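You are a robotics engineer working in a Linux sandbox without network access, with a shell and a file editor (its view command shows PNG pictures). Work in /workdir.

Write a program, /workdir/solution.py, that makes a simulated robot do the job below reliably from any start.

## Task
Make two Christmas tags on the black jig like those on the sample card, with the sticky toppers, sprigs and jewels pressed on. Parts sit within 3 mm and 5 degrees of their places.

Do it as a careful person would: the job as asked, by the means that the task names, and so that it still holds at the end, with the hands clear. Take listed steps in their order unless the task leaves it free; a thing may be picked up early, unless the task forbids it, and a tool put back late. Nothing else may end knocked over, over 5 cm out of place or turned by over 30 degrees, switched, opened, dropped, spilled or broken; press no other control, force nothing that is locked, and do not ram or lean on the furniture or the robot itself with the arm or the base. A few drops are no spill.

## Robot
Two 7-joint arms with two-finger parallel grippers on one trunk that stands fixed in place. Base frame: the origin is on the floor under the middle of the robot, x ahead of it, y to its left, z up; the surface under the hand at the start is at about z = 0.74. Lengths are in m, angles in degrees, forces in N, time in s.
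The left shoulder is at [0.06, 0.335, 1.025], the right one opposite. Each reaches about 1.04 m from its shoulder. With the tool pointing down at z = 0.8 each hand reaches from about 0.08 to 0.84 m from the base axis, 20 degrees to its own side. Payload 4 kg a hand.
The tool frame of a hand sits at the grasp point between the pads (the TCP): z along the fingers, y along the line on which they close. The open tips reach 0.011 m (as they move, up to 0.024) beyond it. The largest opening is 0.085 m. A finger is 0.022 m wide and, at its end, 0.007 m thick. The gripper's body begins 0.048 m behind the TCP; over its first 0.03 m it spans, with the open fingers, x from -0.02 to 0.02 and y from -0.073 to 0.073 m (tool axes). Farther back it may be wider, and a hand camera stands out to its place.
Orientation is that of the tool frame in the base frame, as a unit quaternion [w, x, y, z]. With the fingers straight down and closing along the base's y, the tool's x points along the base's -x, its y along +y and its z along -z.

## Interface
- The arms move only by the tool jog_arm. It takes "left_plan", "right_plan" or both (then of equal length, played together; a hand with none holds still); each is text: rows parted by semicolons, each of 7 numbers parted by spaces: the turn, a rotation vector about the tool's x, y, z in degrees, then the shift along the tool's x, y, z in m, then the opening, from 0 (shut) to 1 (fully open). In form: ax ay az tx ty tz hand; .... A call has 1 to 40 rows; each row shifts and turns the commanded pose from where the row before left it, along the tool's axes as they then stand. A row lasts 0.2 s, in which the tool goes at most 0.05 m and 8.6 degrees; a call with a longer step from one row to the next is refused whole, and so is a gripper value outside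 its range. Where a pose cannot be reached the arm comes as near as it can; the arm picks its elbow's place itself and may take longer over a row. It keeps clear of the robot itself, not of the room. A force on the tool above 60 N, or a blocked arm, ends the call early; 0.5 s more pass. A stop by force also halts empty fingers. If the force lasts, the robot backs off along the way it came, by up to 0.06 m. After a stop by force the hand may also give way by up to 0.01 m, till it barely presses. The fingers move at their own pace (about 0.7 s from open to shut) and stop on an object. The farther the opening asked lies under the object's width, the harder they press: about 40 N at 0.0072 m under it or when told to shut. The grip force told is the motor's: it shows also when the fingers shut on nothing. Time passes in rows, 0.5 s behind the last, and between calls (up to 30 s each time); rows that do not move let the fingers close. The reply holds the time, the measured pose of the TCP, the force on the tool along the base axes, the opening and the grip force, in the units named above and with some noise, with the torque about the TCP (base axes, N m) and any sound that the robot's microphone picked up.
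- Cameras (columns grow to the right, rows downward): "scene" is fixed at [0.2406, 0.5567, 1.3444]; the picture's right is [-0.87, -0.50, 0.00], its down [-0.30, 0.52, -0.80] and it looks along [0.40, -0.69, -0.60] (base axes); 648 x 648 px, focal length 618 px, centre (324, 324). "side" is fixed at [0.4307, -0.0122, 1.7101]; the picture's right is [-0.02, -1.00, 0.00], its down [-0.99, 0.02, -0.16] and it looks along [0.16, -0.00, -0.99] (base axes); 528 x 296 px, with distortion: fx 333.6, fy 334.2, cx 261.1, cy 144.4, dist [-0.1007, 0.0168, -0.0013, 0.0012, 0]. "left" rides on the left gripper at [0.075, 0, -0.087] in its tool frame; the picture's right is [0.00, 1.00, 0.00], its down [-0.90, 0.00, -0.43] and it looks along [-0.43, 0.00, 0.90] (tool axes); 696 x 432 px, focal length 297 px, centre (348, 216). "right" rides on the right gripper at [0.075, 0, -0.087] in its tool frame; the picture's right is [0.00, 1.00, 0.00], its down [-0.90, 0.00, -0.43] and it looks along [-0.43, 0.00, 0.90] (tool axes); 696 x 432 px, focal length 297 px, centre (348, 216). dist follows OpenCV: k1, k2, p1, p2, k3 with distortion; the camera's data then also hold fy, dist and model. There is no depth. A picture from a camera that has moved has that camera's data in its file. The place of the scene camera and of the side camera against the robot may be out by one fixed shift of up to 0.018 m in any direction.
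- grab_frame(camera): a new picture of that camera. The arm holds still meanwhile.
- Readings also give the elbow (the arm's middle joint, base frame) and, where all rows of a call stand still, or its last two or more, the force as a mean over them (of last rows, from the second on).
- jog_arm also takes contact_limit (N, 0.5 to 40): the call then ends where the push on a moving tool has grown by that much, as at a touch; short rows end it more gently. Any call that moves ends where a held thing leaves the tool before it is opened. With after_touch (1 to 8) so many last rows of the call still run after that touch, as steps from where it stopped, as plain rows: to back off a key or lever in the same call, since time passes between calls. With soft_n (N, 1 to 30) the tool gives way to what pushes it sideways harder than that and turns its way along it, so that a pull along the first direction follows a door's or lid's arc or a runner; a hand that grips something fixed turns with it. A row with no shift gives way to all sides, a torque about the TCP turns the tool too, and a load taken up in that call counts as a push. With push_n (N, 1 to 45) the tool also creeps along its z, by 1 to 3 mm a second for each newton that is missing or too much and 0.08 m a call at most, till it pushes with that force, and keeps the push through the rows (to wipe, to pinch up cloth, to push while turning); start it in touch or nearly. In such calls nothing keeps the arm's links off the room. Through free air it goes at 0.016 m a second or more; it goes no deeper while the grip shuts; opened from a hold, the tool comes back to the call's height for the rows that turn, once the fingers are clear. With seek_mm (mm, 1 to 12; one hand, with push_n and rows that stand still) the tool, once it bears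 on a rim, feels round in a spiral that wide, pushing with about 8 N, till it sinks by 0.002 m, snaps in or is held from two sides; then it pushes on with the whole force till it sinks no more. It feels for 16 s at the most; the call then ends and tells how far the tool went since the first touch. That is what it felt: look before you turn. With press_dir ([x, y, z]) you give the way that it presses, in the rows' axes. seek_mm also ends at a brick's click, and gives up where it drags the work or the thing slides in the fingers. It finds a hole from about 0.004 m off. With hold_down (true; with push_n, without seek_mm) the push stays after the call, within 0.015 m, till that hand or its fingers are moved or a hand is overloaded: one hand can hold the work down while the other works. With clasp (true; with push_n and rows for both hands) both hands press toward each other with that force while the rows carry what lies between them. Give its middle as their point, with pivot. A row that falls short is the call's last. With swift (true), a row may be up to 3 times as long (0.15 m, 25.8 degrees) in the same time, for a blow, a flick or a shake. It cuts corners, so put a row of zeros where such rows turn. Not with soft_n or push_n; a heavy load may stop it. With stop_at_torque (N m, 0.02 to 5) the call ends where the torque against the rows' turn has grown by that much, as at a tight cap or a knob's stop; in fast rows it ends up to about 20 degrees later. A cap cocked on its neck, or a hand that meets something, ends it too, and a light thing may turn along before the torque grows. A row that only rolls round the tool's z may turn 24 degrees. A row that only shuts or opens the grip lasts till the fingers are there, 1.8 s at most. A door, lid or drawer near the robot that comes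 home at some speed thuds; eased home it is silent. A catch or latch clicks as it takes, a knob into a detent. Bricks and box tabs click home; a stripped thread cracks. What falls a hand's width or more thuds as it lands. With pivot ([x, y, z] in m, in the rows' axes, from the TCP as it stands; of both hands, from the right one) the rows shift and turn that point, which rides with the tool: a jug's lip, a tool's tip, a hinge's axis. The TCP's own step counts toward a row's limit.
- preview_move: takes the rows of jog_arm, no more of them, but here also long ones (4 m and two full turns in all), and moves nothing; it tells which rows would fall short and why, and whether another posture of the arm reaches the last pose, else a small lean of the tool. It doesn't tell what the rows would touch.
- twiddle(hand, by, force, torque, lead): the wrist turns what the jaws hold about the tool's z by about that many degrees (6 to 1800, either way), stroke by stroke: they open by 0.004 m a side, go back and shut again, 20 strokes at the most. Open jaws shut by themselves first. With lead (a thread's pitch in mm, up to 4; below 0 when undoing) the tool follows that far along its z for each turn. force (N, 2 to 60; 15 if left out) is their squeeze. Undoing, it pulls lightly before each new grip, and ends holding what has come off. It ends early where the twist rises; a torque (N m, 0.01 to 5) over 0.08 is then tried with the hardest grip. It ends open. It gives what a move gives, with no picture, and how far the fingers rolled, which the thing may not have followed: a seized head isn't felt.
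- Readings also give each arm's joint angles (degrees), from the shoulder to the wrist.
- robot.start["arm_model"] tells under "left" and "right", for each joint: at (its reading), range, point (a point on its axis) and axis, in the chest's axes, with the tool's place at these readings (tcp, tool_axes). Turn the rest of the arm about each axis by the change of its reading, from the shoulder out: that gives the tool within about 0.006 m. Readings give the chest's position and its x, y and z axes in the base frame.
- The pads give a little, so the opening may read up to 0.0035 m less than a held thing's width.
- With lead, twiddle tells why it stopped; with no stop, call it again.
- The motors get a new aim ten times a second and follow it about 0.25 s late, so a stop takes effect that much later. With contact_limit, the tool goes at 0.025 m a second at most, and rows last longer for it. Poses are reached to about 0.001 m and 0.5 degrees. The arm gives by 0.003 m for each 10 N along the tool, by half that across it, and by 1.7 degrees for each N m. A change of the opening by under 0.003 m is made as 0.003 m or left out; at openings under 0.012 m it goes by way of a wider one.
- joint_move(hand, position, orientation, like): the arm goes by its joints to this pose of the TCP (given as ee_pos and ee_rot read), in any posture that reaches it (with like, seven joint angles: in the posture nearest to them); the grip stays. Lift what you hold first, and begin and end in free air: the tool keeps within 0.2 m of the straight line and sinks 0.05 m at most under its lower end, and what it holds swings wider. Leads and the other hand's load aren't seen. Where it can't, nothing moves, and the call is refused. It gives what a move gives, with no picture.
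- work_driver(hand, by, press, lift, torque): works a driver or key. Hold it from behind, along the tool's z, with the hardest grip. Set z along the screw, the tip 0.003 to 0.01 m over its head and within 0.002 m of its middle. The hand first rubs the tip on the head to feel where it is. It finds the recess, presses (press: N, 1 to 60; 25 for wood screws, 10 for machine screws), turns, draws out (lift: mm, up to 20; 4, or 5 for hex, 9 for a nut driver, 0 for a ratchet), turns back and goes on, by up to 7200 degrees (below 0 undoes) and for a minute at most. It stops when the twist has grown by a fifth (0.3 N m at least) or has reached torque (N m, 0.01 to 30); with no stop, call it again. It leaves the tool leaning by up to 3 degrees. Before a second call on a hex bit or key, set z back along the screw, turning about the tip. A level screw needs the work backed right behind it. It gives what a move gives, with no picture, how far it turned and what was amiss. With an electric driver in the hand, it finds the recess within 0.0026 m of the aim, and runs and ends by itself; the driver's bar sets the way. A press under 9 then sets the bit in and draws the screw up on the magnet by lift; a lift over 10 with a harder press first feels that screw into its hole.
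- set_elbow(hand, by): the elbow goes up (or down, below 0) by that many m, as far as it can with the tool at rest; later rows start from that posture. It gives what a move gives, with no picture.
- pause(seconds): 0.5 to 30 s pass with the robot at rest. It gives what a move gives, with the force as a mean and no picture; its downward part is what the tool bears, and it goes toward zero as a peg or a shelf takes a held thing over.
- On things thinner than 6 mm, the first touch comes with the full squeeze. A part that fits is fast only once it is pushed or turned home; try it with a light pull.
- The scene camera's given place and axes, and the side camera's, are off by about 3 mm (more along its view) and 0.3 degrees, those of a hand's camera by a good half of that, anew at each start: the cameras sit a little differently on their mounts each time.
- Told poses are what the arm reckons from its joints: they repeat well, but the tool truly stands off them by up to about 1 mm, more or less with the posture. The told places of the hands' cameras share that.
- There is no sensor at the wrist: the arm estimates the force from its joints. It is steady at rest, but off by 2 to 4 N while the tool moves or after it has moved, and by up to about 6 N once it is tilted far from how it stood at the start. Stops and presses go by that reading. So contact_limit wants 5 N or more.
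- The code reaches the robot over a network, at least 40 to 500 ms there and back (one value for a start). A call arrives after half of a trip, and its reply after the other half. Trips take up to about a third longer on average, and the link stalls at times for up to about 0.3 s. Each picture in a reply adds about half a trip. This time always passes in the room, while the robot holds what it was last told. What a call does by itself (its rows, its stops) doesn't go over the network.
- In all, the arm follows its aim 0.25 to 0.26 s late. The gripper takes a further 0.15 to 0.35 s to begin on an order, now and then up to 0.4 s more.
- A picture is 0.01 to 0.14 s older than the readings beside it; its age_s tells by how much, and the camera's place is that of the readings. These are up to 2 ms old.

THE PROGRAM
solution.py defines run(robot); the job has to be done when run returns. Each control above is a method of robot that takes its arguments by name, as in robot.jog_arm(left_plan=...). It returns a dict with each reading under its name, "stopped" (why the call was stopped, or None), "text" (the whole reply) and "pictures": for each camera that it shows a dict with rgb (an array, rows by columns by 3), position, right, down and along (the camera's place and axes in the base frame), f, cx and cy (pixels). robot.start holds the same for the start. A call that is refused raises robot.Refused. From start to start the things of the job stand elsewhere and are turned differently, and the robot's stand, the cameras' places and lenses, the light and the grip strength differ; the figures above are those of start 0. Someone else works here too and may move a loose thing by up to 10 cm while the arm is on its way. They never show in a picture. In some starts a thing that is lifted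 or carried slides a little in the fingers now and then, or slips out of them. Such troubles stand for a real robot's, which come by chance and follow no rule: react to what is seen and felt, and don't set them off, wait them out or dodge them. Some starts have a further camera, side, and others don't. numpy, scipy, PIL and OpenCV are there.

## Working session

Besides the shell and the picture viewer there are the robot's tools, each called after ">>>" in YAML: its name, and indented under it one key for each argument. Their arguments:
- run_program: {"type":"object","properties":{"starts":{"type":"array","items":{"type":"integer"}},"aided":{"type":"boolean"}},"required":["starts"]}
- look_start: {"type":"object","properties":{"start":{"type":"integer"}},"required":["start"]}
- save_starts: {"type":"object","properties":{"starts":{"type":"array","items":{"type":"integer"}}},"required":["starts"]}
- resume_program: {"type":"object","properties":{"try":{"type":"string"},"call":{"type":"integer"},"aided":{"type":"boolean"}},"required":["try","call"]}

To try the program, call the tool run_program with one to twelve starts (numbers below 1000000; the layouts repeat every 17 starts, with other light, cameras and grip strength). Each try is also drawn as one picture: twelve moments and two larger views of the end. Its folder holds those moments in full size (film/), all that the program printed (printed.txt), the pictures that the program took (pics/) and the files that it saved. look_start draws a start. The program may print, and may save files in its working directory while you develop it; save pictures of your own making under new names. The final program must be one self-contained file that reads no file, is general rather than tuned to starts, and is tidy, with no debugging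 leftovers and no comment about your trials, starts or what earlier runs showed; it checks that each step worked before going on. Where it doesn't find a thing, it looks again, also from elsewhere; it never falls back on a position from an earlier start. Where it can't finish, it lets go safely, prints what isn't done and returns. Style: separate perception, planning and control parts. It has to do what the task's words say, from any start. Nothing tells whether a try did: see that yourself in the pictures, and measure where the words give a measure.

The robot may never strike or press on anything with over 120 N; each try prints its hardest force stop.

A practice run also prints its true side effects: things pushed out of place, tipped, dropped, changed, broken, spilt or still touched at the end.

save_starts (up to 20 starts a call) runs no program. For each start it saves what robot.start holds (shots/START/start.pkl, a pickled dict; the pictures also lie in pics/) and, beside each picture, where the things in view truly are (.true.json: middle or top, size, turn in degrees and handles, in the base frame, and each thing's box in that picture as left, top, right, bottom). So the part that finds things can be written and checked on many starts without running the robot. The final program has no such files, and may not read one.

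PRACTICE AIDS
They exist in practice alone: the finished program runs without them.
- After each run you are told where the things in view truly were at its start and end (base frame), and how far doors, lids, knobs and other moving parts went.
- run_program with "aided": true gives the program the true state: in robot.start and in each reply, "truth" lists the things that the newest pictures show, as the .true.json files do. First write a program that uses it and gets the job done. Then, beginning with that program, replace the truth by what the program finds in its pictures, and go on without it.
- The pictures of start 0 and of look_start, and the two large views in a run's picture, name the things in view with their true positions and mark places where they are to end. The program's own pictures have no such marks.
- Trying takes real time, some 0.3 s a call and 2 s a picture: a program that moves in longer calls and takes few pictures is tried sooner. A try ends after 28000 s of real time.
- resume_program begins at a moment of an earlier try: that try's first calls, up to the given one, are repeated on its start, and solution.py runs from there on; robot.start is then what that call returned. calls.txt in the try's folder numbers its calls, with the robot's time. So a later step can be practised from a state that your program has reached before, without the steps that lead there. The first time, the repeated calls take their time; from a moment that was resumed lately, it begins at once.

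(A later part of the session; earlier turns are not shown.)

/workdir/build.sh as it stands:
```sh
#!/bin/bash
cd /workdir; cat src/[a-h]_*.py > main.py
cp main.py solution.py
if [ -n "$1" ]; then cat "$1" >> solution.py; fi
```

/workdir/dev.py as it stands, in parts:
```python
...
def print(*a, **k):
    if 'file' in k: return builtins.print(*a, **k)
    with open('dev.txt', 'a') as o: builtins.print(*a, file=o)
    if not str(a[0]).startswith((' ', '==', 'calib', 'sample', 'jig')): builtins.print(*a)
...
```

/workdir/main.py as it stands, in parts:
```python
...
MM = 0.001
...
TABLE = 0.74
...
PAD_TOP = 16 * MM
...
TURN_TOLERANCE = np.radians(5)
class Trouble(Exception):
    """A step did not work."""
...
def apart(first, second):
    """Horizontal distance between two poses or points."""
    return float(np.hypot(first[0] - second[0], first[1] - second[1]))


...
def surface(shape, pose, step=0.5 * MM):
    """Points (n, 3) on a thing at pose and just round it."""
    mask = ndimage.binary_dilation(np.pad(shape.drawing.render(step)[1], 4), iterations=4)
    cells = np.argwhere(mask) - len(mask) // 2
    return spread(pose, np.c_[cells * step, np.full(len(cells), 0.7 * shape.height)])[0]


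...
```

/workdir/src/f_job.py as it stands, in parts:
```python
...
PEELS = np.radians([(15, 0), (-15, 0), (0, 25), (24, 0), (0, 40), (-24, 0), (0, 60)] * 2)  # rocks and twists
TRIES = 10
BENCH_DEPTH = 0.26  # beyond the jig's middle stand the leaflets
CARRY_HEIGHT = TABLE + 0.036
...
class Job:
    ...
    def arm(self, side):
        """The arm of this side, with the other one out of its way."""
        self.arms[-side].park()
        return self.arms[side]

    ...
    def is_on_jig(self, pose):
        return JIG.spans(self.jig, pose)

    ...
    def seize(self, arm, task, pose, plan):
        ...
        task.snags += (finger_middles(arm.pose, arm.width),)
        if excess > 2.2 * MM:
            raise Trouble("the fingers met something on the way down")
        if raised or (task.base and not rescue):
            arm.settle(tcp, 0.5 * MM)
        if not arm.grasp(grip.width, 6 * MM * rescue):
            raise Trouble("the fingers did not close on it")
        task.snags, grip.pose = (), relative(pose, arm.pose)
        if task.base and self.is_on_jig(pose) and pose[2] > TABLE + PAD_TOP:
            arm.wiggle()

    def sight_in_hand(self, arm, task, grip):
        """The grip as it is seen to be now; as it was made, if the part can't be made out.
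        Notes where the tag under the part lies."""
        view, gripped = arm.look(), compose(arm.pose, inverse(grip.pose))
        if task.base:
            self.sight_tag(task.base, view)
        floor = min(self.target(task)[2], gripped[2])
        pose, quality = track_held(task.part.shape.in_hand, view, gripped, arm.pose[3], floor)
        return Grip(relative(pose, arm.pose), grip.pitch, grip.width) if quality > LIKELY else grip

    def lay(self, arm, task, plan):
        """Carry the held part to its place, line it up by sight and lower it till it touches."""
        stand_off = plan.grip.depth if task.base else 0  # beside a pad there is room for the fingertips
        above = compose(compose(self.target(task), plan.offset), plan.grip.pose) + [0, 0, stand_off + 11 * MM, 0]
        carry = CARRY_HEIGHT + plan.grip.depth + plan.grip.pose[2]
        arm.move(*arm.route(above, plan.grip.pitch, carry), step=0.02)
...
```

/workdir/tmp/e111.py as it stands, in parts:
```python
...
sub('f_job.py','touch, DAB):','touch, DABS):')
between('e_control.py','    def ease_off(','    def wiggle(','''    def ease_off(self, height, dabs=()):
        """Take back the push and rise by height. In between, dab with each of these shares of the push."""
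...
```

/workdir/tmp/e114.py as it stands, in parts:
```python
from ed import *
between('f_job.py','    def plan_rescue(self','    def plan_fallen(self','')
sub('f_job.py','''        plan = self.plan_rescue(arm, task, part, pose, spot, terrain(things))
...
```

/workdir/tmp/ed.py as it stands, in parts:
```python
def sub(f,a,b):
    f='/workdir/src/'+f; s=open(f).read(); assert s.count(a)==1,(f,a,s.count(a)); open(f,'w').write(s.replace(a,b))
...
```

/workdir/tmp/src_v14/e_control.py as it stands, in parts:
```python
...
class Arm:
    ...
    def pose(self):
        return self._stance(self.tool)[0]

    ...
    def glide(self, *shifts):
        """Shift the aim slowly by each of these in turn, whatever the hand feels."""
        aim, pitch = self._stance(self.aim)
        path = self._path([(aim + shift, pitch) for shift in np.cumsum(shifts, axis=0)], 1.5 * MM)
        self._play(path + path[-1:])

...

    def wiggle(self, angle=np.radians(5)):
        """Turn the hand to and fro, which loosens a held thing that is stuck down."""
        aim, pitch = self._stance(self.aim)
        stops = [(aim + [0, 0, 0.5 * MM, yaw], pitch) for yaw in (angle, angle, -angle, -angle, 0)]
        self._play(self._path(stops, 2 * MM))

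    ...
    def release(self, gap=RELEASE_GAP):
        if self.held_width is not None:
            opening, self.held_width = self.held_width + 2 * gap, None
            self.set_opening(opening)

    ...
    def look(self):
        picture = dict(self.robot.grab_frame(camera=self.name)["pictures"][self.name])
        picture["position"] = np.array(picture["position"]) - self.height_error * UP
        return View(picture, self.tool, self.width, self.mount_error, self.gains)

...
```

```bash
cd /workdir && cat src/a_head.py src/d_planning.py
```

```text
"""Make two Christmas tags on the jig, like those on the sample card.

The hand cameras find the jig, the sample and the loose parts by matching drawings of them.
The places of the trimmings are read off the sample. The tags go on the jig's pins, then the
sprigs, toppers and jewels are set on them and pressed down, as the leaflet shows.

A pose of a flat thing is [x, y, z of its underside, yaw in radians] in the base frame; that of
a fallen one goes on with its tilts about y and x.
A thing's own x runs toward the tag's hole. Drawings are in mm, all else is in m.
"""
import itertools
from contextlib import suppress
from dataclasses import dataclass

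import cv2
import numpy as np
from scipy import ndimage
from scipy.interpolate import CubicSpline
from scipy.spatial import cKDTree
from scipy.spatial.transform import Rotation

MM = 0.001
UP = np.array([0.0, 0.0, 1.0])

# The arms and grippers.
SHOULDER = np.array([0.06, 0.335, 1.025])
WRIST_TO_TCP = 0.3095
WRIST_REACH = 0.721
ELBOW_OUT = [-45, 28, -62, 98, 25, 75, 125]
SQUEEZE = 4.5 * MM
MAX_OPENING = 85 * MM
FINGER_HALF_WIDTH = 11 * MM
FINGER_THICKNESS = 7.5 * MM
FINGER_TAPER = 0.4  # by how much a finger thickens on its way up from the tip

# Each hand's heights are shifted so that the table lies at TABLE. The others count from there.
TABLE = 0.74
CARD_TOP = 2 * MM
PLATE_TOP = 8.2 * MM
BOARD_TOP = 14 * MM
PAD_TOP = 16 * MM
PEDESTAL_TOP = 22 * MM

# The jig: two pads, each with a pin for the tag's hole and two guide pins (x, y, radius).
PAD_OFFSET = 43 * MM
PIN_TOP = 22 * MM
PAD_PINS = MM * np.array([(45, 0, 2.3), (-47, 32.2, 2.5), (-47, -32.2, 2.5)])

PLACE_TOLERANCE = 3 * MM
TURN_TOLERANCE = np.radians(5)


class Trouble(Exception):
    """A step did not work."""


# --------------------------------------------------------------------------------------
# Geometry
# --------------------------------------------------------------------------------------

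def wrap(angle):
    return (angle + np.pi) % (2 * np.pi) - np.pi


def turn(yaw):
    cos, sin = np.cos(yaw), np.sin(yaw)
    return np.array([[cos, -sin, 0], [sin, cos, 0], [0, 0, 1]])


def compose(frame, local):
    """The pose that lies at local within frame."""
    return np.r_[frame[:3] + turn(frame[3]) @ np.asarray(local[:3], float), wrap(frame[3] + local[3])]


def relative(frame, pose):
    """Where pose lies within frame."""
    return np.r_[turn(-frame[3]) @ (pose[:3] - frame[:3]), wrap(pose[3] - frame[3])]


def inverse(pose):
    return relative(pose, np.zeros(4))


def spread(poses, points):
    """Points (n, 3) of a thing, for each of k poses of it, in the base frame: (k, n, 3)."""
    poses = np.atleast_2d(poses)
    angles = np.pad(poses[:, 3:], ((0, 0), (0, 6 - poses.shape[1])))
    return poses[:, None, :3] + points @ Rotation.from_euler("zyx", angles).inv().as_matrix()


def is_level(pose):
    return np.linalg.norm(pose[4:]) < np.radians(5)


def apart(first, second):
    """Horizontal distance between two poses or points."""
    return float(np.hypot(first[0] - second[0], first[1] - second[1]))


def misfit(error):
    """The size of a pose error as a share of what the task allows."""
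    return max(np.hypot(error[0], error[1]) / PLACE_TOLERANCE, abs(error[3]) / TURN_TOLERANCE)


def tip_reach(opening):
    """How far the fingertips stand out beyond the TCP."""
    return MM * np.interp(opening / MM, [0, 12, 22, 35, 50, 58, 70, 85],
                          [24.0, 24.2, 23.9, 23.2, 21.0, 19.4, 16.3, 10.7])


def tip_drop(opening, pitch):
    """How far the fingertips' lowest corner lies under the TCP."""
    return tip_reach(opening) * np.cos(pitch) + FINGER_HALF_WIDTH * abs(np.sin(pitch))


# --------------------------------------------------------------------------------------
# Planning
# --------------------------------------------------------------------------------------

@dataclass(frozen=True)
class Part:
    """A kind of part and how it may be handled."""
    shape: Shape
    step: int     # the leaflet's step in which it is put on
    holds: tuple  # (yaw of the hand, middle of the contact along the pad, allowed shifts of the pad)
    wall: float   # height of the sides that the pads can bear on
    clearance: float = 1.1 * MM  # of the fingertips over its underside, to keep them off the glue

    def face_down(self):
        mirrored = tuple((np.pi - yaw, middle, shifts) for yaw, middle, shifts in self.holds)
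        return Part(self.shape.back, self.step, mirrored, self.shape.height)


def holds(*rows):
    """Holds in degrees and mm, each also with the hand turned half round."""
    return tuple((np.radians(yaw + half), sign * middle * MM, tuple(MM * np.array(shifts)))
                 for yaw, middle, shifts in rows for half, sign in ((0, 1), (180, -1)))


TAG_HOLDS = holds((0, 0, (0, -12, 12, -24, 24)))
TOPPER_HOLDS = holds((0, 10, (0,)))
SPRIG_SHIFTS = (0, -2, 2, -4, 4, -6, 6)
JEWEL_HOLDS = holds(*((yaw, 0, SPRIG_SHIFTS) for yaw in range(-90, 90, 9)))

TAGS = [Part(shape, 2, TAG_HOLDS, 2 * MM, -6 * MM) for shape in (BURGUNDY_TAG, RAINBOW_TAG)]

# What goes on each tag, in an order that leaves room for the fingers.
TRIMMINGS = {
    RAINBOW_TAG: [Part(BERRY_SPRIG, 3, holds((90, -2, (0,)), (0, 0, SPRIG_SHIFTS)), 3.8 * MM),
                  Part(FIR_SPRIG, 3, holds((0, 0, SPRIG_SHIFTS)), 3.8 * MM),
                  Part(WHITE_TOPPER, 3, TOPPER_HOLDS, 4.2 * MM),
                  Part(SILVER_JEWEL, 4, JEWEL_HOLDS, Jewel.WALL)],
    BURGUNDY_TAG: [Part(GOLD_TOPPER, 3, TOPPER_HOLDS, 4.2 * MM),
                   *3 * [Part(GOLD_JEWEL, 4, JEWEL_HOLDS, Jewel.WALL)]],
}

APPROACH_GAP = 3.5 * MM
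RELEASE_GAP = 1.8 * MM
DODGE = 0.7 * MM
LEAST_OVERLAP = 1.9 * MM   # of a pad and the side that it bears on
PEDESTAL_ROOM = 6 * MM     # for the fingertips under the edge of a part on its pedestal
REACH_MARGIN = MM * np.array([4, 0, 20, 0])
CROWN_OPENING = 10.1 * MM  # of the fingers that press on the steep slopes of a jewel
PITCHES = np.radians([0, *(sign * size for size in (3, 6, 9, 12, 15, 18, 21, 24) for sign in (1, -1))])
RESCUE_PITCHES = np.radians([0, 14, -14, 25, -25, 40, -40])
SLACKS = MM * np.array([2.5, 1.4, 0.5])  # between the fingers and what lies round a fallen part


@dataclass
class Grip:
    """How a thing is held: the TCP's pose in the thing's frame, the hand's pitch, and the width held."""
    pose: np.ndarray
    pitch: float
    width: float

    @property
    def clearance(self):
        """The height of the fingertips' lowest corner over the thing's underside."""
        return self.pose[2] - tip_drop(self.width, self.pitch)

    @property
    def depth(self):
        """How far the fingertips stand out under the thing."""
        return max(-self.clearance, 0)


@dataclass
class Transfer:
    """A way to take a part and to lay it."""
    grip: Grip
    gap: float                 # between each finger and the part on the way down to it
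    spin: float = 0.0          # the turn that a jewel is taken to have when gripped
    offset: np.ndarray = None  # from the part's place, to make room for the fingers


@dataclass
class Rescue(Transfer):
    """A way to take a fallen part as it lies, so as to put it down where it can be taken well."""
    spot: np.ndarray = None
    turn_over: bool = False


@dataclass
class Drag(Transfer):
    """A way to draw a thing along under the shut fingertips, so as to make room round a fallen tag."""
    start: np.ndarray = None
    legs: list = None


def tool_axes(yaw, pitch):
    """Fingers down; at yaw 0 they close along y and a pitch leans their tips forward."""
    cos, sin = np.cos(pitch), np.sin(pitch)
    return turn(yaw) @ np.array([[-cos, 0, sin], [0, 1, 0], [-sin, 0, -cos]])


def beyond_reach(side, pose, pitch):
    """The level vector by which pose lies beyond the reach of the left (1) or right (-1) arm."""
    wrist = pose[:3] - WRIST_TO_TCP * tool_axes(pose[3], pitch)[:, 2] - SHOULDER * [1, side, 1]
    out = np.hypot(wrist[0], wrist[1])
    return wrist * [1, 1, 0] * max(1 - np.sqrt(WRIST_REACH ** 2 - wrist[2] ** 2) / out, 0)


def least_pitch(side, pose):
    """The smallest pitch that brings the hand as near to pose as any does."""
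    pitches = np.radians([0, 5, -5, 10, -10, 15, -15, 20, -20, 25, -25])
    return min(pitches, key=lambda pitch: np.linalg.norm(beyond_reach(side, pose, pitch)) + 0.08 * abs(pitch))


def bearing(side, point):
    """The direction in which an arm stretches to reach point."""
    return np.arctan2(point[1] - side * SHOULDER[1], point[0] - SHOULDER[0])


def unwound(side, yaw):
    """The yaw on the one turn that this arm's wrist has: mostly to its own side."""
    return side * (wrap(side * yaw - np.radians(125)) + np.radians(125))


def easy_yaw(side, point):
    """A yaw that looks ahead and keeps the wrist off its stop."""
    return side * max(side * bearing(side, point) + np.radians(12), 0)


def awkwardness(side, tcp):
    """A cost for turning the hand far from ahead, or toward the wrist's stop."""
    past_stop = side * (bearing(side, tcp) - unwound(side, tcp[3]))
    return 0.5 * unwound(side, tcp[3]) ** 2 + 25 * max(past_stop, 0)


def make_grip(part, yaw, middle, shift, pitch, room):
    """The grip on a part with this much room under it, or None where the pads would not get enough of it."""
    outline = part.shape.outline @ turn(yaw)[:2, :2]
    across = outline[np.abs(outline[:, 0] - middle - shift) < FINGER_HALF_WIDTH, 1]
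    slope = np.sin(pitch)
    highest = part.wall - LEAST_OVERLAP + shift * slope - FINGER_HALF_WIDTH * abs(slope)
    if highest < -room:
        return None
    tip_height = np.clip(part.clearance, -room, highest) + FINGER_HALF_WIDTH * abs(slope)
    tip = np.array([middle + shift, (across.max() + across.min()) / 2, tip_height])
    tcp = tip - tip_reach(np.ptp(across)) * np.array([slope, 0, -np.cos(pitch)])
    return Grip(np.r_[turn(yaw) @ tcp, yaw], pitch, np.ptp(across))


def finger_room(tcp, grip, gap, obstacles):
    """How far each finger, opened by gap, stays from obstacles (n, 2); below 0 where it meets them."""
    local = (obstacles - tcp[:2]) @ turn(tcp[3])[:2, :2]
    along = np.abs(local[:, :1] - (tip_reach(grip.width) - 3 * MM) * np.sin(grip.pitch)) - FINGER_HALF_WIDTH
    half = (FINGER_THICKNESS + gap) / 2
    across = np.abs(local[:, 1:] * [1, -1] - grip.width / 2 - half) - half
    outside = np.hypot(np.maximum(along, 0), np.maximum(across, 0))
    return np.min(outside + np.minimum(np.maximum(along, across), 0), axis=0, initial=np.inf)


def finger_middles(tcp, opening):
    """The spots (2, 2) under the middles of the two fingers."""
    return np.array([compose(tcp, [0, side * (opening + FINGER_THICKNESS) / 2, 0, 0])[:2] for side in (-1, 1)])


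def crowding(tcp, grip, gap, obstacles):
    """A cost for fingers that come near obstacles."""
    return float(np.sum(np.maximum(3.5 - finger_room(tcp, grip, gap, obstacles) / MM, 0) ** 2))


def reaches(side, ends, grip):
    """Whether the arm reaches a thing, with this grip, at all of the poses ends."""
    return not any(beyond_reach(side, compose(end, grip.pose) + REACH_MARGIN, grip.pitch).any() for end in ends)


def reachable_grip(part, side, ends, hold, room):
    """The most upright grip of this hold with which the arm reaches the part at all of ends."""
    for pitch in PITCHES:
        grip = make_grip(part, *hold, pitch, room)
        if grip and reaches(side, ends, grip):
            return grip
    return None


def plan_transfers(part, side, source, target, near_source, near_target, raised):
    """Ways for an arm to take a part from source to target past obstacles, best first.
    raised tells that the part lies on its pedestal, with room under its edges."""
    near_source, near_target = (points[np.linalg.norm(points - pose[:2], axis=1) < 0.06]
                                for points, pose in ((near_source, source), (near_target, target)))
    plans = []
    for (yaw, middle, shifts), spin in itertools.product(part.holds, range(part.shape.symmetry)):
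        spun = source + [0, 0, 0, 2 * np.pi * spin / part.shape.symmetry]
        for shift in shifts:
            grip = reachable_grip(part, side, (spun, target), (yaw, middle, shift), PEDESTAL_ROOM * raised)
            if grip is None:
                continue
            taking = compose(spun, grip.pose)
            if finger_room(taking, grip, RELEASE_GAP, near_source).min() < 0:
                continue
            room = finger_room(taking, grip, 0, near_source).min()
            gap = np.clip(room - 1 * MM, RELEASE_GAP, APPROACH_GAP)
            cost = (30 * abs(grip.pitch) + 0.5 * abs(shift) / MM + 5 * max(part.clearance - grip.clearance, 0) / MM
                    + 5 * (spin != 0) + awkwardness(side, taking) + crowding(taking, grip, APPROACH_GAP, near_source))
            for dodge in (0, -DODGE, DODGE):
                offset = np.r_[turn(yaw) @ [0, dodge, 0], 0]
                laying = compose(compose(target, offset), grip.pose)
                extra = 2 * (dodge != 0) + awkwardness(side, laying) + crowding(laying, grip, RELEASE_GAP, near_target)
                plans.append((cost + extra, Transfer(grip, gap, spun[3] - source[3], offset)))
    return [plan for _, plan in sorted(plans, key=lambda item: item[0])]


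def meeting_heights(along, heights, pitch, half_width):
    """How high the middle of a fingertip that comes straight down is when the finger meets
    points that lie along its width and at heights."""
    ahead, lean = along * (np.sign(pitch) or 1), abs(pitch) + 1e-6
    under = np.minimum(-ahead * np.tan(lean), (half_width + ahead * np.cos(lean)) / np.sin(lean))
    return np.where(ahead < half_width * np.cos(lean), heights + under, -np.inf)


def pinch(rim, ground, pitch, slack):
    """Lower the fingers on both sides of a rim till they stand on the ground, and close them.
    Both are points in the hand's level frame. Returns a cost, the middle of the fingertips and
    the width held; or None where that gives no hold."""
    floor = TABLE + FINGER_HALF_WIDTH * abs(np.sin(pitch))
    between = rim[meeting_heights(rim[:, 0], rim[:, 2], pitch, FINGER_HALF_WIDTH) > floor, 1]
    if len(between) < 8 or not 8 * MM < np.ptp(between) < MAX_OPENING - 12 * MM:
        return None
    middle, width = (between.max() + between.min()) / 2, np.ptp(between)
    beside = np.abs(ground[:, 1] - middle) - width / 2
    heights = meeting_heights(ground[:, 0], ground[:, 2], pitch, FINGER_HALF_WIDTH + slack)
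    heights -= np.maximum(beside - (FINGER_THICKNESS + 1 * MM + 2 * slack), 0) / FINGER_TAPER
    tip = np.array([0, middle, heights[beside > 1 * MM + slack].max(initial=floor)])
    if heights[beside > 0.5 * MM].max(initial=floor) > tip[2] + 1 * MM:
        return None
    x, y, z = ((rim - tip) @ tool_axes(0, pitch)).T
    overlap = np.minimum(-z, FINGER_HALF_WIDTH - np.abs(x))
    contacts = [(side * y > width / 2 - 0.5 * MM) & (overlap > 1.3 * MM) for side in (-1, 1)]
    if not all(contact.any() for contact in contacts):
        return None
    skew = cKDTree(rim[contacts[0], ::2]).query(rim[contacts[1], ::2])[0].min() / width
    shallow = max(3 - min(overlap[contact].max() for contact in contacts) / MM, 0)
    return (20 * skew + (3 if pitch else 6) * shallow, tip, width) if skew < 0.45 else None


def plan_rescues(part, side, pose, spot, ground, snags):
    """Ways for an arm to take a part that lies at pose, on and among ground (n, 3), to spot; best first."""
    shape, plans = part.shape, []
    ground = ground[np.linalg.norm(ground[:, :2] - pose[:2], axis=1) < shape.radius + 0.03]
    rim = spread(pose, np.pad(shape.outline, ((0, 0), (0, 1)), constant_values=part.wall))[0]
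    snags = np.vstack([np.empty((0, 2)), *snags])
    yaws = pose[3] + np.radians(range(0, 360, 180 if shape.is_large else 10))
    shares = np.linspace(-1, 1, 45 if shape.is_large else 15)
    pitches = RESCUE_PITCHES[part.wall < 3 * MM:]  # only a pad's corner gets low enough for a thin edge
    for yaw, pitch, share in itertools.product(yaws, pitches, shares):
        shift = share * (0.9 * shape.radius + 4 * MM) + np.sign(pitch) * 6 * MM
        frame = compose(np.r_[pose[:2], 0, yaw], [shift, 0, 0, 0])
        local = [(points - frame[:3]) @ turn(yaw) for points in (rim, ground)]
        for slack in SLACKS:
            found = pinch(*local, pitch, slack)
            if found:
                cost, tip, width = found
                tcp = compose(frame, np.r_[tip - tip_reach(width) * tool_axes(0, pitch)[:, 2], 0])
                grip = Grip(relative(pose, tcp), pitch, width)
                if reaches(side, (pose, spot), grip):
                    near_snags = np.linalg.norm(finger_middles(tcp, width)[:, None] - snags, axis=-1) / (7 * MM)
                    cost += (15 * abs(pitch) + 5 * abs(share) - 3 * slack / MM + awkwardness(side, tcp)
                             + 4 * np.exp(-near_snags ** 2).sum())
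                    plans.append((cost, Rescue(grip, 1 * MM + slack, spot=spot)))
                break
    return [plan for _, plan in sorted(plans, key=lambda item: item[0])]


def cross_grip(shape, grip):
    """Where a second hand can take a held thing crosswise: the middle of its upper side in the
    first hand's tool frame, and its width there."""
    outline = shape.outline @ turn(grip.pose[3])[:2, :2]
    across = outline[np.abs(outline[:, 1]) < 6 * MM, 0]
    middle = turn(grip.pose[3]) @ [(across.max() + across.min()) / 2, 0, shape.height]
    return (middle - grip.pose[:3]) @ tool_axes(grip.pose[3], grip.pitch), np.ptp(across)


def make_touch(shape, opening, yaw, shift, pitch):
    """How the fingertips bear on a laid part: opened, astride a jewel's crown, or shut on a flat top."""
    if opening:
        edge, height = -shift, np.interp(opening / 2, *shape.profile[:0:-1].T)
    else:
        edge, height = np.sign(pitch) * FINGER_HALF_WIDTH, shape.height
    tcp = height * UP - tool_axes(yaw, pitch) @ [edge, 0, tip_reach(opening)]
    return Grip(np.r_[tcp, yaw], pitch, opening)


def overlook(pose, touch):
    """The pose from which the hand sees, past its fingers, a part that it touches at pose."""
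    return compose(compose(pose, touch.pose), [0.018 * (touch.pitch < 0), 0, 0.035, 0])


def plan_press(shape, side, pose, obstacles, opening=0.0):
    """The best way for an arm to press on a part that lies at pose among obstacles, or None."""
    obstacles = obstacles[np.linalg.norm(obstacles - pose[:2], axis=1) < 0.04]
    options = []
    for yaw, shift in itertools.product(np.radians(range(0, 360, 15)), MM * np.array([0, -2.5, 2.5, -5, 5])):
        touches = (make_touch(shape, opening, yaw, shift, pitch) for pitch in PITCHES)
        touch = next((touch for touch in touches if reaches(side, [pose], touch)), None)
        if touch:
            tcp = compose(pose, touch.pose)
            overhang = max(2 * FINGER_HALF_WIDTH + 8 * MM - np.ptp(shape.outline @ turn(yaw)[:2, 0]), 0)
            options.append((30 * abs(touch.pitch) + (0.5 * abs(shift) + overhang) / MM + awkwardness(side, tcp)
                            + crowding(tcp, touch, 0, obstacles), touch))
    return min(options, key=lambda option: option[0], default=(0, None))[1]
```

View /workdir/runs/112_start106/film.png

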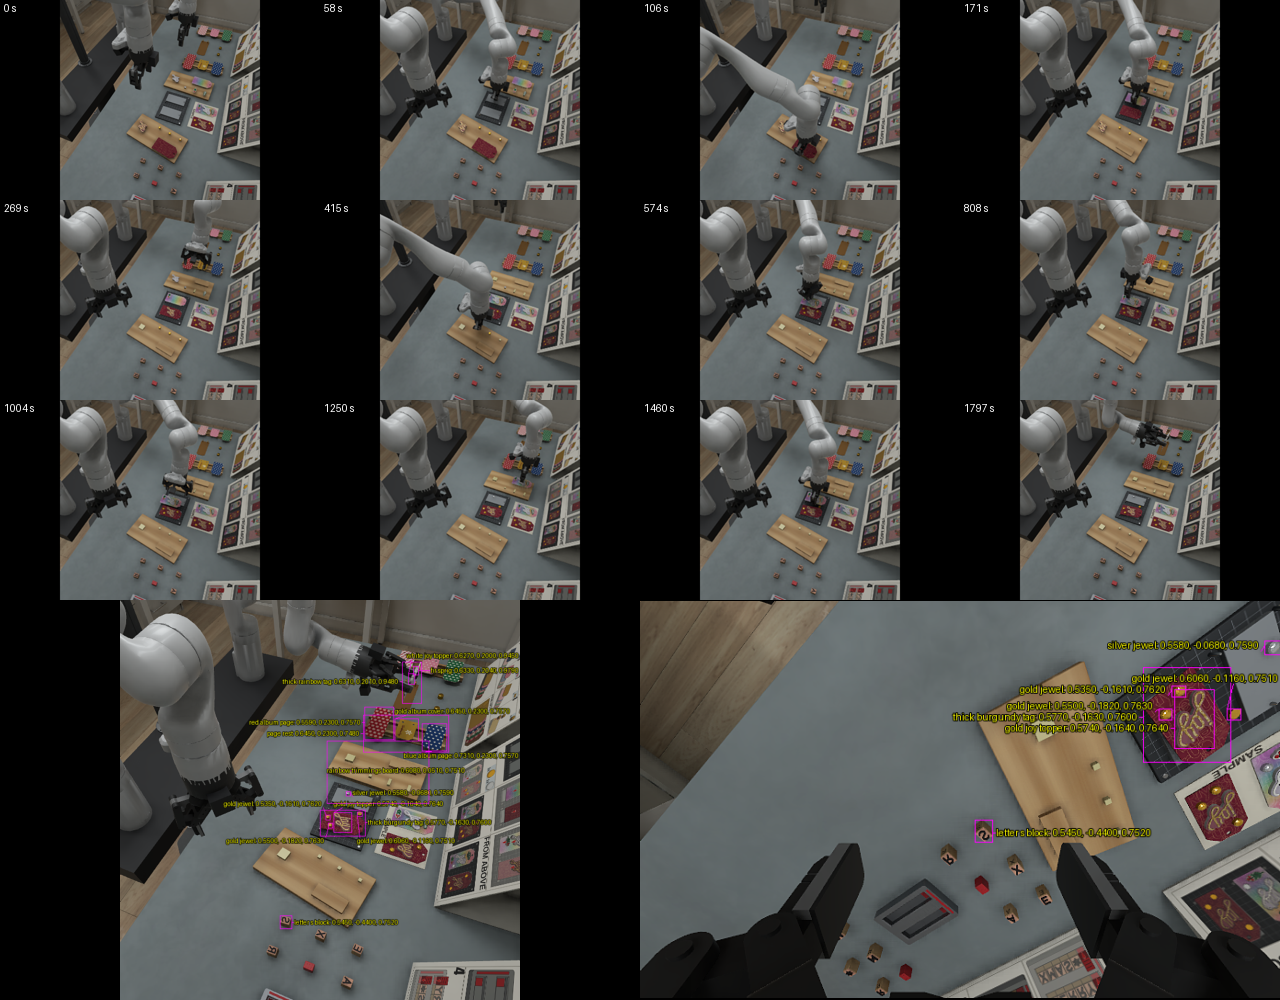

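```bash
cd /workdir && ls runs/112_start106/pics | head -30; sed -n 305,345p runs/112_start106/calls.txt | cut -c1-200; cat tmp/seq.py | head -40
```

```text
1005_left.json
1005_left.png
1013_left.json
1013_left.png
1020_left.json
1020_left.png
1027_left.json
1027_left.png
1034_left.json
1034_left.png
1041_left.json
1041_left.png
1047_left.json
1047_left.png
1051_left.json
1051_left.png
1063_left.json
1063_left.png
1065_left.json
1065_left.png
1072_left.json
1072_left.png
353_left.json
353_left.png
354_left.json
354_left.png
356_left.json
356_left.png
358_left.json
358_left.png
305 520.7 s jog_arm
306 523.1 s jog_arm
307 524.3 s jog_arm
308 525.8 s jog_arm
309 529.9 s jog_arm
310 530.1 s grab_frame
311 530.4 s grab_frame
312 531.6 s jog_arm
313 531.7 s grab_frame
314 535.2 s jog_arm
315 535.4 s grab_frame
316 538.9 s jog_arm
317 539.1 s grab_frame
318 544.8 s jog_arm
319 544.9 s grab_frame
320 550.6 s jog_arm
321 550.8 s grab_frame
322 553.4 s preview_move
323 553.6 s grab_frame
324 556.2 s jog_arm
325 557.4 s jog_arm
326 561.3 s jog_arm
327 562.4 s jog_arm
328 563.2 s jog_arm
329 564.1 s jog_arm
330 569.8 s jog_arm
331 571.7 s jog_arm
332 573.3 s jog_arm
333 573.5 s grab_frame
334 575.0 s jog_arm
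335 575.9 s jog_arm
336 576.7 s jog_arm
337 577.6 s jog_arm
338 579.1 s jog_arm
339 581.0 s jog_arm
340 581.2 s grab_frame
341 582.5 s jog_arm
342 584.0 s jog_arm
343 585.9 s jog_arm
344 586.0 s grab_frame
345 587.2 s jog_arm
import sys,glob,json,cv2,numpy as np
d,h,x,y,a,b,n=sys.argv[1],sys.argv[2],*map(float,sys.argv[3:5]),*map(int,sys.argv[5:8])
num=lambda p:int(p.split('/')[-1].split('_')[0]); tiles=[]
for f in sorted(glob.glob(f'runs/{d}/pics/*_{h}.png'),key=num):
    if not a<=num(f)<=b: continue
    c=json.load(open(f[:-3]+'json')); p=np.array(c['position'])
    if p[2]<.9 or np.hypot(p[0]-x,p[1]-y)>.11: continue
    X,Y=np.meshgrid(x-np.arange(-.06,.06,.0005),y-np.arange(-.04,.04,.0005),indexing='ij')
    P=np.dstack([X,Y,np.full_like(X,.763)])-p
    z=P@c['along']; u=c['cx']+c['f']*(P@c['right'])/z; v=c['cy']+c['f']*(P@c['down'])/z
    t=cv2.remap(cv2.imread(f),u.astype('f4'),v.astype('f4'),cv2.INTER_CUBIC)
    t=np.clip(t*(220/np.percentile(t,98)),0,255).astype('u1'); cv2.putText(t,str(num(f)),(2,14),0,.5,(0,255,255),1); tiles.append(t)
print(len(tiles)); tiles=tiles[:n]
while len(tiles)%10: tiles.append(tiles[0]*0)
cv2.imwrite('tmp/seq.png',np.vstack([np.hstack(tiles[i:i+10]) for i in range(0,len(tiles),10)]))
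```

```bash
cd /workdir && ls runs/112_start106/pics | sed 's/_.*//' | sort -n | uniq | head -20 | tr '\n' ' '; cat > tmp/m112.py <<'E'
import glob,cv2,numpy as np
num=lambda p:int(p.split('/')[-1].split('_')[0])
fs=sorted(glob.glob('runs/112_start106/pics/*_left.png'),key=num)
t=[]
for f in fs[6:15]:
    im=cv2.imread(f); im=np.clip(im*1.5,0,255).astype('u1'); im=cv2.resize(im,None,fx=.66,fy=.66); cv2.putText(im,str(num(f)),(5,20),0,.7,(0,255,255),2); t.append(im)
cv2.imwrite('tmp/m112.png',np.vstack([np.hstack(t[i:i+3]) for i in (0,3,6)]))
E
./py tmp/m112.py
```

```text
353 354 356 358 360 363 365 367 377 385 389 396 402 410 413 420 427 433 436 438 
```

View /workdir/tmp/m112.png

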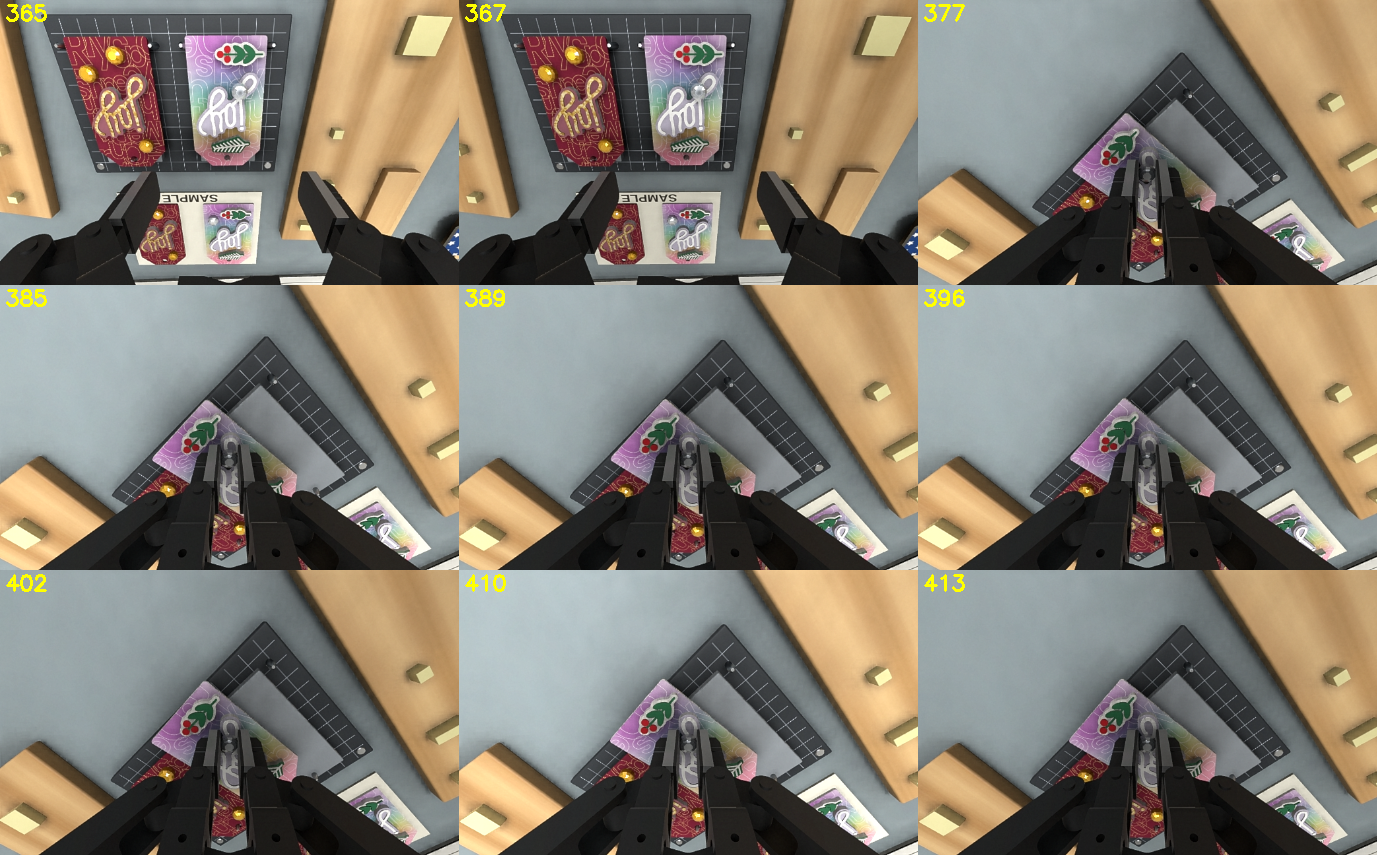

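```bash
cd /workdir && cat exp3.py | cut -c1-220 | head -70; grep -n "def came_along" -A22 src/c_models.py
```

```text
# ======== experiment (not part of the final program) ========
def bond_test(job, side, name, put_back=False):
    robot = job.robot
    KEYS = ['gold joy', 'gold jewel', 'white joy', 'berry', 'fir sprig', 'silver jewel']
    tp = lambda t: np.r_[t['centre'], np.radians(t['yaw'] + 90)]
    arm = job.arm(side)
    def state():
        ts = robot.grab_frame(camera=arm.name)['truth']
        tag = [t for t in ts if name in t['name']][0]
        return tag, [t for t in ts if any(k in t['name'] for k in KEYS) and np.linalg.norm(np.array(t['centre']) - tag['centre']) < .05]
    arm.travel(np.array([.58, 0, .9, 0]), .066)
    pose = tp(state()[0])
    tcp = np.r_[pose[:2], .756 - .005 + tip_reach(.058), pose[3]]
    arm.travel(tcp + [0, 0, .04, 0], .066); tag, before = state()
    arm.feel_down(tcp[2], step=.003); arm.settle(tcp, .0007); arm.grasp(.058)
    local = lambda t: (np.array(t['centre']) - arm.tool[0]) @ arm.tool[1]
    was = [local(t) - local(tag) for t in before]
    arm.move((tcp + [0, 0, .02, 0], 0), step=.004)
    arm.move((np.array([.55, side * .2, .95, 0]), 0), step=.02)
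    arm.move((np.array([.62, side * .2, .95, 0]), np.radians(80)), step=.02)
    arm.reading = robot.pause(seconds=1); tag, after = state()
    key = lambda v: np.array([v[1], np.hypot(v[0], v[2])])
    print('BONDS tilt', tag['tilt'], 'moved on the tag, mm:', ', '.join('%s %.1f' % (k['name'][:8], 1e3 * min([np.linalg.norm(key(local(t) - local(tag)) - key(w)) for t in after if t['name'] == k['name']] + [.099])) for 
def show(arm, what):
    print(what, arm.reading[arm.name + '_ee_pos'], arm.reading[arm.name + '_wrist_force'], arm.reading[arm.name + '_moment'], arm.width, arm.reading[arm.name + '_grip_force'])

import base64
PIC=b'iVBORw0KGgoAAAANSUhEUgAAArgAAAGwCAIAAADNGYGIAAEAAElEQVR4XmT92bNlWZLeh9353piHjCEjcq7KrKzKmrqmruoJgECJAiGT9CL8AxL0JEiPhIYHGWkG0CBKZpRJhldRfIIRZtRAmihKEGUgge6u7q55yKycIjIiIzNjHu48y7/v9/naJ1onI+8995y91/bl/vnnvnytvfb83/
def run(robot):
    job = Job(robot); job.jig = np.array([.5746, -.1247, .74, .003]); job.card = np.array([.735, -.125, .74, 0])
    arm = job.arms[1]; arm.mount_error = np.array([-.00064, .00067, .00425])
    c = dict(CAM, rgb=cv2.imdecode(np.frombuffer(base64.b64decode(PIC), 'u1'), 1)[..., ::-1])
    r, d, a = (np.array(c[k]) for k in ('right', 'down', 'along')); A = np.c_[-.904*d-.427*a, r, -.427*d+.904*a]
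    tool = (np.array(c['position']) - A @ [.075, 0, -.087], A)
    arm.gains = colour_gains(arm.look(), job.jig); print('gains', arm.gains)
    if np.abs(arm.gains / arm.gains.mean() - 1).max() > .1: arm.gains = np.ones(3)
    base = Task(TAGS[1], None, np.array([0, PAD_OFFSET, PAD_TOP, 0]), compose(job.card, SAMPLE_TAGS[RAINBOW_TAG])); job.tasks = [base]
    for part, (x, y, w) in zip(TRIMMINGS[RAINBOW_TAG], [(-40.8, 8.3, 0), (30.7, 3.2, 8.2), (-4.2, 0, 0), (-31, -18, 0)]):
        place = np.array([x * MM, y * MM, 2 * MM, np.radians(w)]); job.tasks.append(Task(part, base, place, compose(base.sample, place)))
    for t in job.tasks[:-1]: t.laid = True; t.left_at = t.pose = job.target(t)
    job.tasks[-1].left_at = job.target(job.tasks[-1]); job.tasks[-1].failures = 1
    base.portrait = np.r_[tool[0], 0], View(c, tool, .085, arm.mount_error, arm.gains)
    def none(task): del job.sightings; return []
    job.sightings = none; job.prepare = lambda: None
    f = job.find_by_change
    def g(task):
        r = f(task); print('by change', r and (r[1], r[2]), [t['centre'] for t in robot.grab_frame(camera='left')['truth'] if 'silver' in t['name']]); return r
    job.find_by_change = g
    job.run(); bond_test(job, 1, 'thick rainbow')
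634:def came_along(shape, pose, tag, before, after):
635-    """Whether a trimming at pose went up with the hand between two views. Where the fingers
636-    hide it, the tag (shape, pose) that it is stuck to tells that."""
637-    ground = surface(*tag)
638-    ground = ground[np.linalg.norm(ground - pose[:3], axis=1) < 0.025]
639-    return any(share_followed(points, before, after) > 0.6 for points in (surface(shape, pose), ground))
640-
641-
642-def terrain(things):
643-    """Points (n, 3) that cover the tops of things given as (shape, pose)."""
644-    return np.vstack([np.empty((0, 3))] + [spread(pose, shape.relief)[0] for shape, pose in things])
645-
646-
647-def footprints(things, over=TABLE):
648-    """Points (n, 2) that cover what of things stands higher than over."""
649-    points = terrain(things)
650-    return points[points[:, 2] > over, :2]
651-
652-
653-def grounded(shape, pose, ground):
654-    """The pose at the height at which ground (n, 3), or else the table, bears a shape that is seen at pose."""
655-    foot = spread(pose, shape.foot)[0]
656-    distances, nearest = cKDTree(foot[:, :2]).query(ground[:, :2])
```

```bash
cd /workdir && sed -n 600,640p src/c_models.py; cat tmp/ed.py
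```

```text
        start = poses[np.argmax(fit(poses))]
        found.append(refine(shape, views, start, 0.03 * shape.radius + 0.8 * MM, free_height=True))
    found = [pose for pose in found if allowed(pose)]
    return found[np.argmax(fit(found))] if found else None


def agreed_poses(shape, views, middle, radius, count, allowed=lambda pose: True):
    """The count allowed poses near middle that the views bear out best, or none."""
    poses = []
    for view in views:
        for pose, _ in search(shape, view, middle, radius, count=count + shape.symmetry):
            if allowed(pose) and all(apart(pose, other) > shape.radius / 2 for other in poses):
                poses.append(refine(shape, views, pose))
    ratings = [sorted(shape.quality(view, pose) for view in views)[-2] for pose in poses]
    best = [poses[k] for k in np.argsort(ratings)[::-1][:count] if ratings[k] > LIKELY]
    return best if len(best) == count else []


def surface(shape, pose, step=0.5 * MM):
    """Points (n, 3) on a thing at pose and just round it."""
    mask = ndimage.binary_dilation(np.pad(shape.drawing.render(step)[1], 4), iterations=4)
    cells = np.argwhere(mask) - len(mask) // 2
    return spread(pose, np.c_[cells * step, np.full(len(cells), 0.7 * shape.height)])[0]


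def share_followed(points, before, after):
    """How much of the hand's shift between two views these points have gone along with: 0 to 1."""
    shares = np.linspace(-0.25, 1.25, 13)
    old, old_seen = before.read(points[None])
    new, new_seen = after.read(points + shares[:, None, None] * (after.origin - before.origin))
    seen = old_seen & new_seen.all(axis=0)
    return shares[np.argmin(weighted_mean(colour_contrast(old, new), seen))]


def came_along(shape, pose, tag, before, after):
    """Whether a trimming at pose went up with the hand between two views. Where the fingers
    hide it, the tag (shape, pose) that it is stuck to tells that."""
    ground = surface(*tag)
    ground = ground[np.linalg.norm(ground - pose[:3], axis=1) < 0.025]
    return any(share_followed(points, before, after) > 0.6 for points in (surface(shape, pose), ground))

def sub(f,a,b):
    f='/workdir/src/'+f; s=open(f).read(); assert s.count(a)==1,(f,a,s.count(a)); open(f,'w').write(s.replace(a,b))
def between(f,a,b,new):
    f='/workdir/src/'+f; s=open(f).read(); assert s.count(a)==1,(f,a,s.count(a)); i=s.index(a); j=s.index(b,i+1) if b else len(s); open(f,'w').write(s[:i]+new+s[j:])
```

```bash
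cd /workdir && cp -r src tmp/src_v15 && cd tmp && cat > e115.py <<'E'
from ed import *
sub('f_job.py','''        if task.base and self.is_on_jig(pose) and pose[2] > TABLE + PAD_TOP:
            arm.wiggle()
''','''        if task.base and self.is_on_jig(pose) and pose[2] > TABLE + PAD_TOP:
            self.pull_free(arm, task.part.shape, pose)

    def pull_free(self, arm, shape, pose):
        """Lift a held trimming off the tag that it lies on, twisting it farther each time the tag comes along."""
        tag = min((task for task in self.tasks if task.laid and not task.base), key=lambda task: apart(task.pose, pose))
        ground = surface(tag.part.shape, tag.pose)
        ground = ground[np.abs(np.linalg.norm(ground - pose[:3], axis=1) - shape.radius - 0.015) < 0.015]
        for sweep in SWEEPS:
            before = arm.look()
            arm.wiggle(max(sweep / shape.radius, TURN_TOLERANCE))
            arm.glide([0, 0, 3 * MM, 0])
            if share_followed(ground, before, arm.look()) < 0.45:
                return
            arm.glide([0, 0, -3.5 * MM, 0])
        arm.release()
        raise Trouble("it is stuck fast")
''')
sub('f_job.py','''TRIES = 10
''','''SWEEPS = MM * np.array([0, 2.5, 5])  # of the rim of a trimming that is twisted loose
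TRIES = 10
''')
sub('e_control.py','def wiggle(self, angle=np.radians(5)):','def wiggle(self, angle):')
E
../py e115.py && cd .. && cat >> exp3.py <<'E'
_sf = share_followed
def share_followed(*a):
    r = _sf(*a); print('share', r); return r
TRIES = 3
E
./build.sh exp3.py && awk 'length>120' src/*.py
```

```text
python3.13: can't open file '/workdir/e115.py': [Errno 2] No such file or directory
bash: ./build.sh: No such file or directory
```

>>> resume_program:
  try: "111_start106"
  call: 310
  aided: true

```text
start 106: the program ran to its end; ended at 574 s after 22 calls; force stops 0; side effects: none; picture: runs/113_start106/film.png
truly, at the start (base frame, m): thick rainbow tag middle [0.675, 0.081, 0.763], turned -93.0 degrees; white joy topper middle [0.523, 0.055, 0.765], turned -93.0 degrees; fir sprig middle [0.706, 0.008, 0.765], turned -93.0 degrees; berry sprig middle [0.652, 0.01, 0.765], turned -93.0 degrees; silver jewel middle [0.597, 0.012, 0.765], turned -93.0 degrees; thick burgundy tag middle [0.615, -0.358, 0.763], turned -101.0 degrees; gold joy topper middle [0.475, -0.296, 0.765], turned -101.0 degrees; gold jewel middle [0.664, -0.293, 0.765], turned -101.0 degrees; gold jewel middle [0.61, -0.282, 0.765], turned -101.0 degrees; gold jewel middle [0.556, -0.271, 0.765], turned -101.0 degrees; red album page middle [0.559, 0.23, 0.757], turned -90.0 degrees; rainbow trimmings board middle [0.608, 0.051, 0.751], turned -93.0 degrees; gold album cover middle [0.645, 0.23, 0.757], turned -90.0 degrees; page rest middle [0.645, 0.23, 0.748], turned -90.0 degrees; blue album page middle [0.731, 0.23, 0.757], turned -90.0 degrees; burgundy trimmings board middle [0.558, -0.313, 0.751], turned -101.0 degrees
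truly, at the end (base frame, m): thick rainbow tag middle [0.575, -0.083, 0.757], turned -90.0 degrees; white joy topper middle [0.572, -0.083, 0.761], turned -90.0 degrees; fir sprig middle [0.606, -0.079, 0.76], turned -82.0 degrees; berry sprig middle [0.534, -0.073, 0.76], turned -90.0 degrees; silver jewel middle [0.559, -0.073, 0.766], turned -97.0 degrees; thick burgundy tag middle [0.575, -0.167, 0.757], turned -90.0 degrees; gold joy topper middle [0.572, -0.167, 0.76], turned -90.0 degrees; gold jewel middle [0.606, -0.153, 0.761], turned -88.0 degrees; gold jewel middle [0.547, -0.184, 0.761], turned -90.0 degrees; gold jewel middle [0.534, -0.161, 0.761], turned -88.0 degrees; sample card middle [0.735, -0.125, 0.745], turned -90.0 degrees; rainbow trimmings board middle [0.608, 0.051, 0.751], turned -93.0 degrees; burgundy trimmings board middle [0.558, -0.313, 0.751], turned -102.0 degrees; red album page middle [0.559, 0.23, 0.757], turned -90.0 degrees; album back middle [0.605, 0.41, 0.751], turned -90.0 degrees; letter s block middle [0.545, -0.44, 0.752], turned -85.0 degrees
Stopped: the jig was not seen clearly
Not done: both tags
```

```bash
cd /workdir && ls tmp/exp3.py 2>/dev/null; ./py tmp/e115.py && cat >> exp3.py <<'E'
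_sf = share_followed
def share_followed(*a):
    r = _sf(*a); print('share', r); return r
TRIES = 3
E
./build.sh exp3.py && awk 'length>120' src/*.py; grep -c pull_free solution.py; tail -5 solution.py
```

```text
2
    job.run(); bond_test(job, 1, 'thick rainbow')
_sf = share_followed
def share_followed(*a):
    r = _sf(*a); print('share', r); return r
TRIES = 3
```

>>> resume_program:
  try: "111_start106"
  call: 310
  aided: true

```text
start 106: the program ran to its end; ended at 850 s after 192 calls; force stops 0; side effects: joy rainbow is still touched; picture: runs/114_start106/film.png
truly, at the start (base frame, m): thick rainbow tag middle [0.675, 0.081, 0.763], turned -93.0 degrees; white joy topper middle [0.523, 0.055, 0.765], turned -93.0 degrees; fir sprig middle [0.706, 0.008, 0.765], turned -93.0 degrees; berry sprig middle [0.652, 0.01, 0.765], turned -93.0 degrees; silver jewel middle [0.597, 0.012, 0.765], turned -93.0 degrees; thick burgundy tag middle [0.615, -0.358, 0.763], turned -101.0 degrees; gold joy topper middle [0.475, -0.296, 0.765], turned -101.0 degrees; gold jewel middle [0.664, -0.293, 0.765], turned -101.0 degrees; gold jewel middle [0.61, -0.282, 0.765], turned -101.0 degrees; gold jewel middle [0.556, -0.271, 0.765], turned -101.0 degrees; red album page middle [0.559, 0.23, 0.757], turned -90.0 degrees; rainbow trimmings board middle [0.608, 0.051, 0.751], turned -93.0 degrees; gold album cover middle [0.645, 0.23, 0.757], turned -90.0 degrees; page rest middle [0.645, 0.23, 0.748], turned -90.0 degrees; blue album page middle [0.731, 0.23, 0.757], turned -90.0 degrees; burgundy trimmings board middle [0.558, -0.313, 0.751], turned -101.0 degrees
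truly, at the end (base frame, m): thick rainbow tag middle [0.634, 0.2, 0.949], turned -90.0 degrees; white joy topper middle [0.63, 0.199, 0.947], turned -90.0 degrees; fir sprig middle [0.636, 0.203, 0.981], turned -89.0 degrees; berry sprig middle [0.624, 0.209, 0.91], turned -90.0 degrees; silver jewel middle [0.625, 0.182, 0.921], turned -90.0 degrees; thick burgundy tag middle [0.575, -0.167, 0.757], turned -90.0 degrees; gold joy topper middle [0.572, -0.167, 0.76], turned -90.0 degrees; gold jewel middle [0.606, -0.153, 0.761], turned -88.0 degrees; gold jewel middle [0.547, -0.184, 0.761], turned -90.0 degrees; gold jewel middle [0.534, -0.161, 0.761], turned -88.0 degrees; gold album cover middle [0.645, 0.23, 0.757], turned -90.0 degrees; red album page middle [0.559, 0.23, 0.757], turned -90.0 degrees; page rest middle [0.645, 0.23, 0.748], turned -90.0 degrees; blue album page middle [0.731, 0.23, 0.757], turned -90.0 degrees; rainbow trimmings board middle [0.608, 0.051, 0.751], turned -93.0 degrees; letter s block middle [0.545, -0.44, 0.752], turned -85.0 degrees
gains [0.81372018 1.00414632 1.27299562]
by change (array([ 0.56068714, -0.07449771,  0.7634    ,  0.        ]), Transfer(grip=Grip(pose=array([ 0.        ,  0.        ,  0.0252974 , -0.78539816]), pitch=np.float64(0.0), width=np.float64(0.011844038584874672)), gap=np.float64(0.007), spin=np.float64(0.0), offset=array([-0.00049497, -0.00049497,  0.        ,  0.        ]))) [[0.559, -0.073, 0.766]]
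share -0.125
share -0.25
share -0.25
share 0.0
share 0.0
share 0.125
share 0.25
share 1.0
share 0.125
share 0.0
berry sprig on the rainbow tag: it clung to the fingers
share 0.125
share 0.125
share -0.125
share -0.125
share 0.125
share 0.0
share 0.125
share 0.125
Not done: both tags
BONDS tilt 80 moved on the tag, mm: white jo 1.1, fir spri 0.9, berry sp 1.4, silver j 0.1
```

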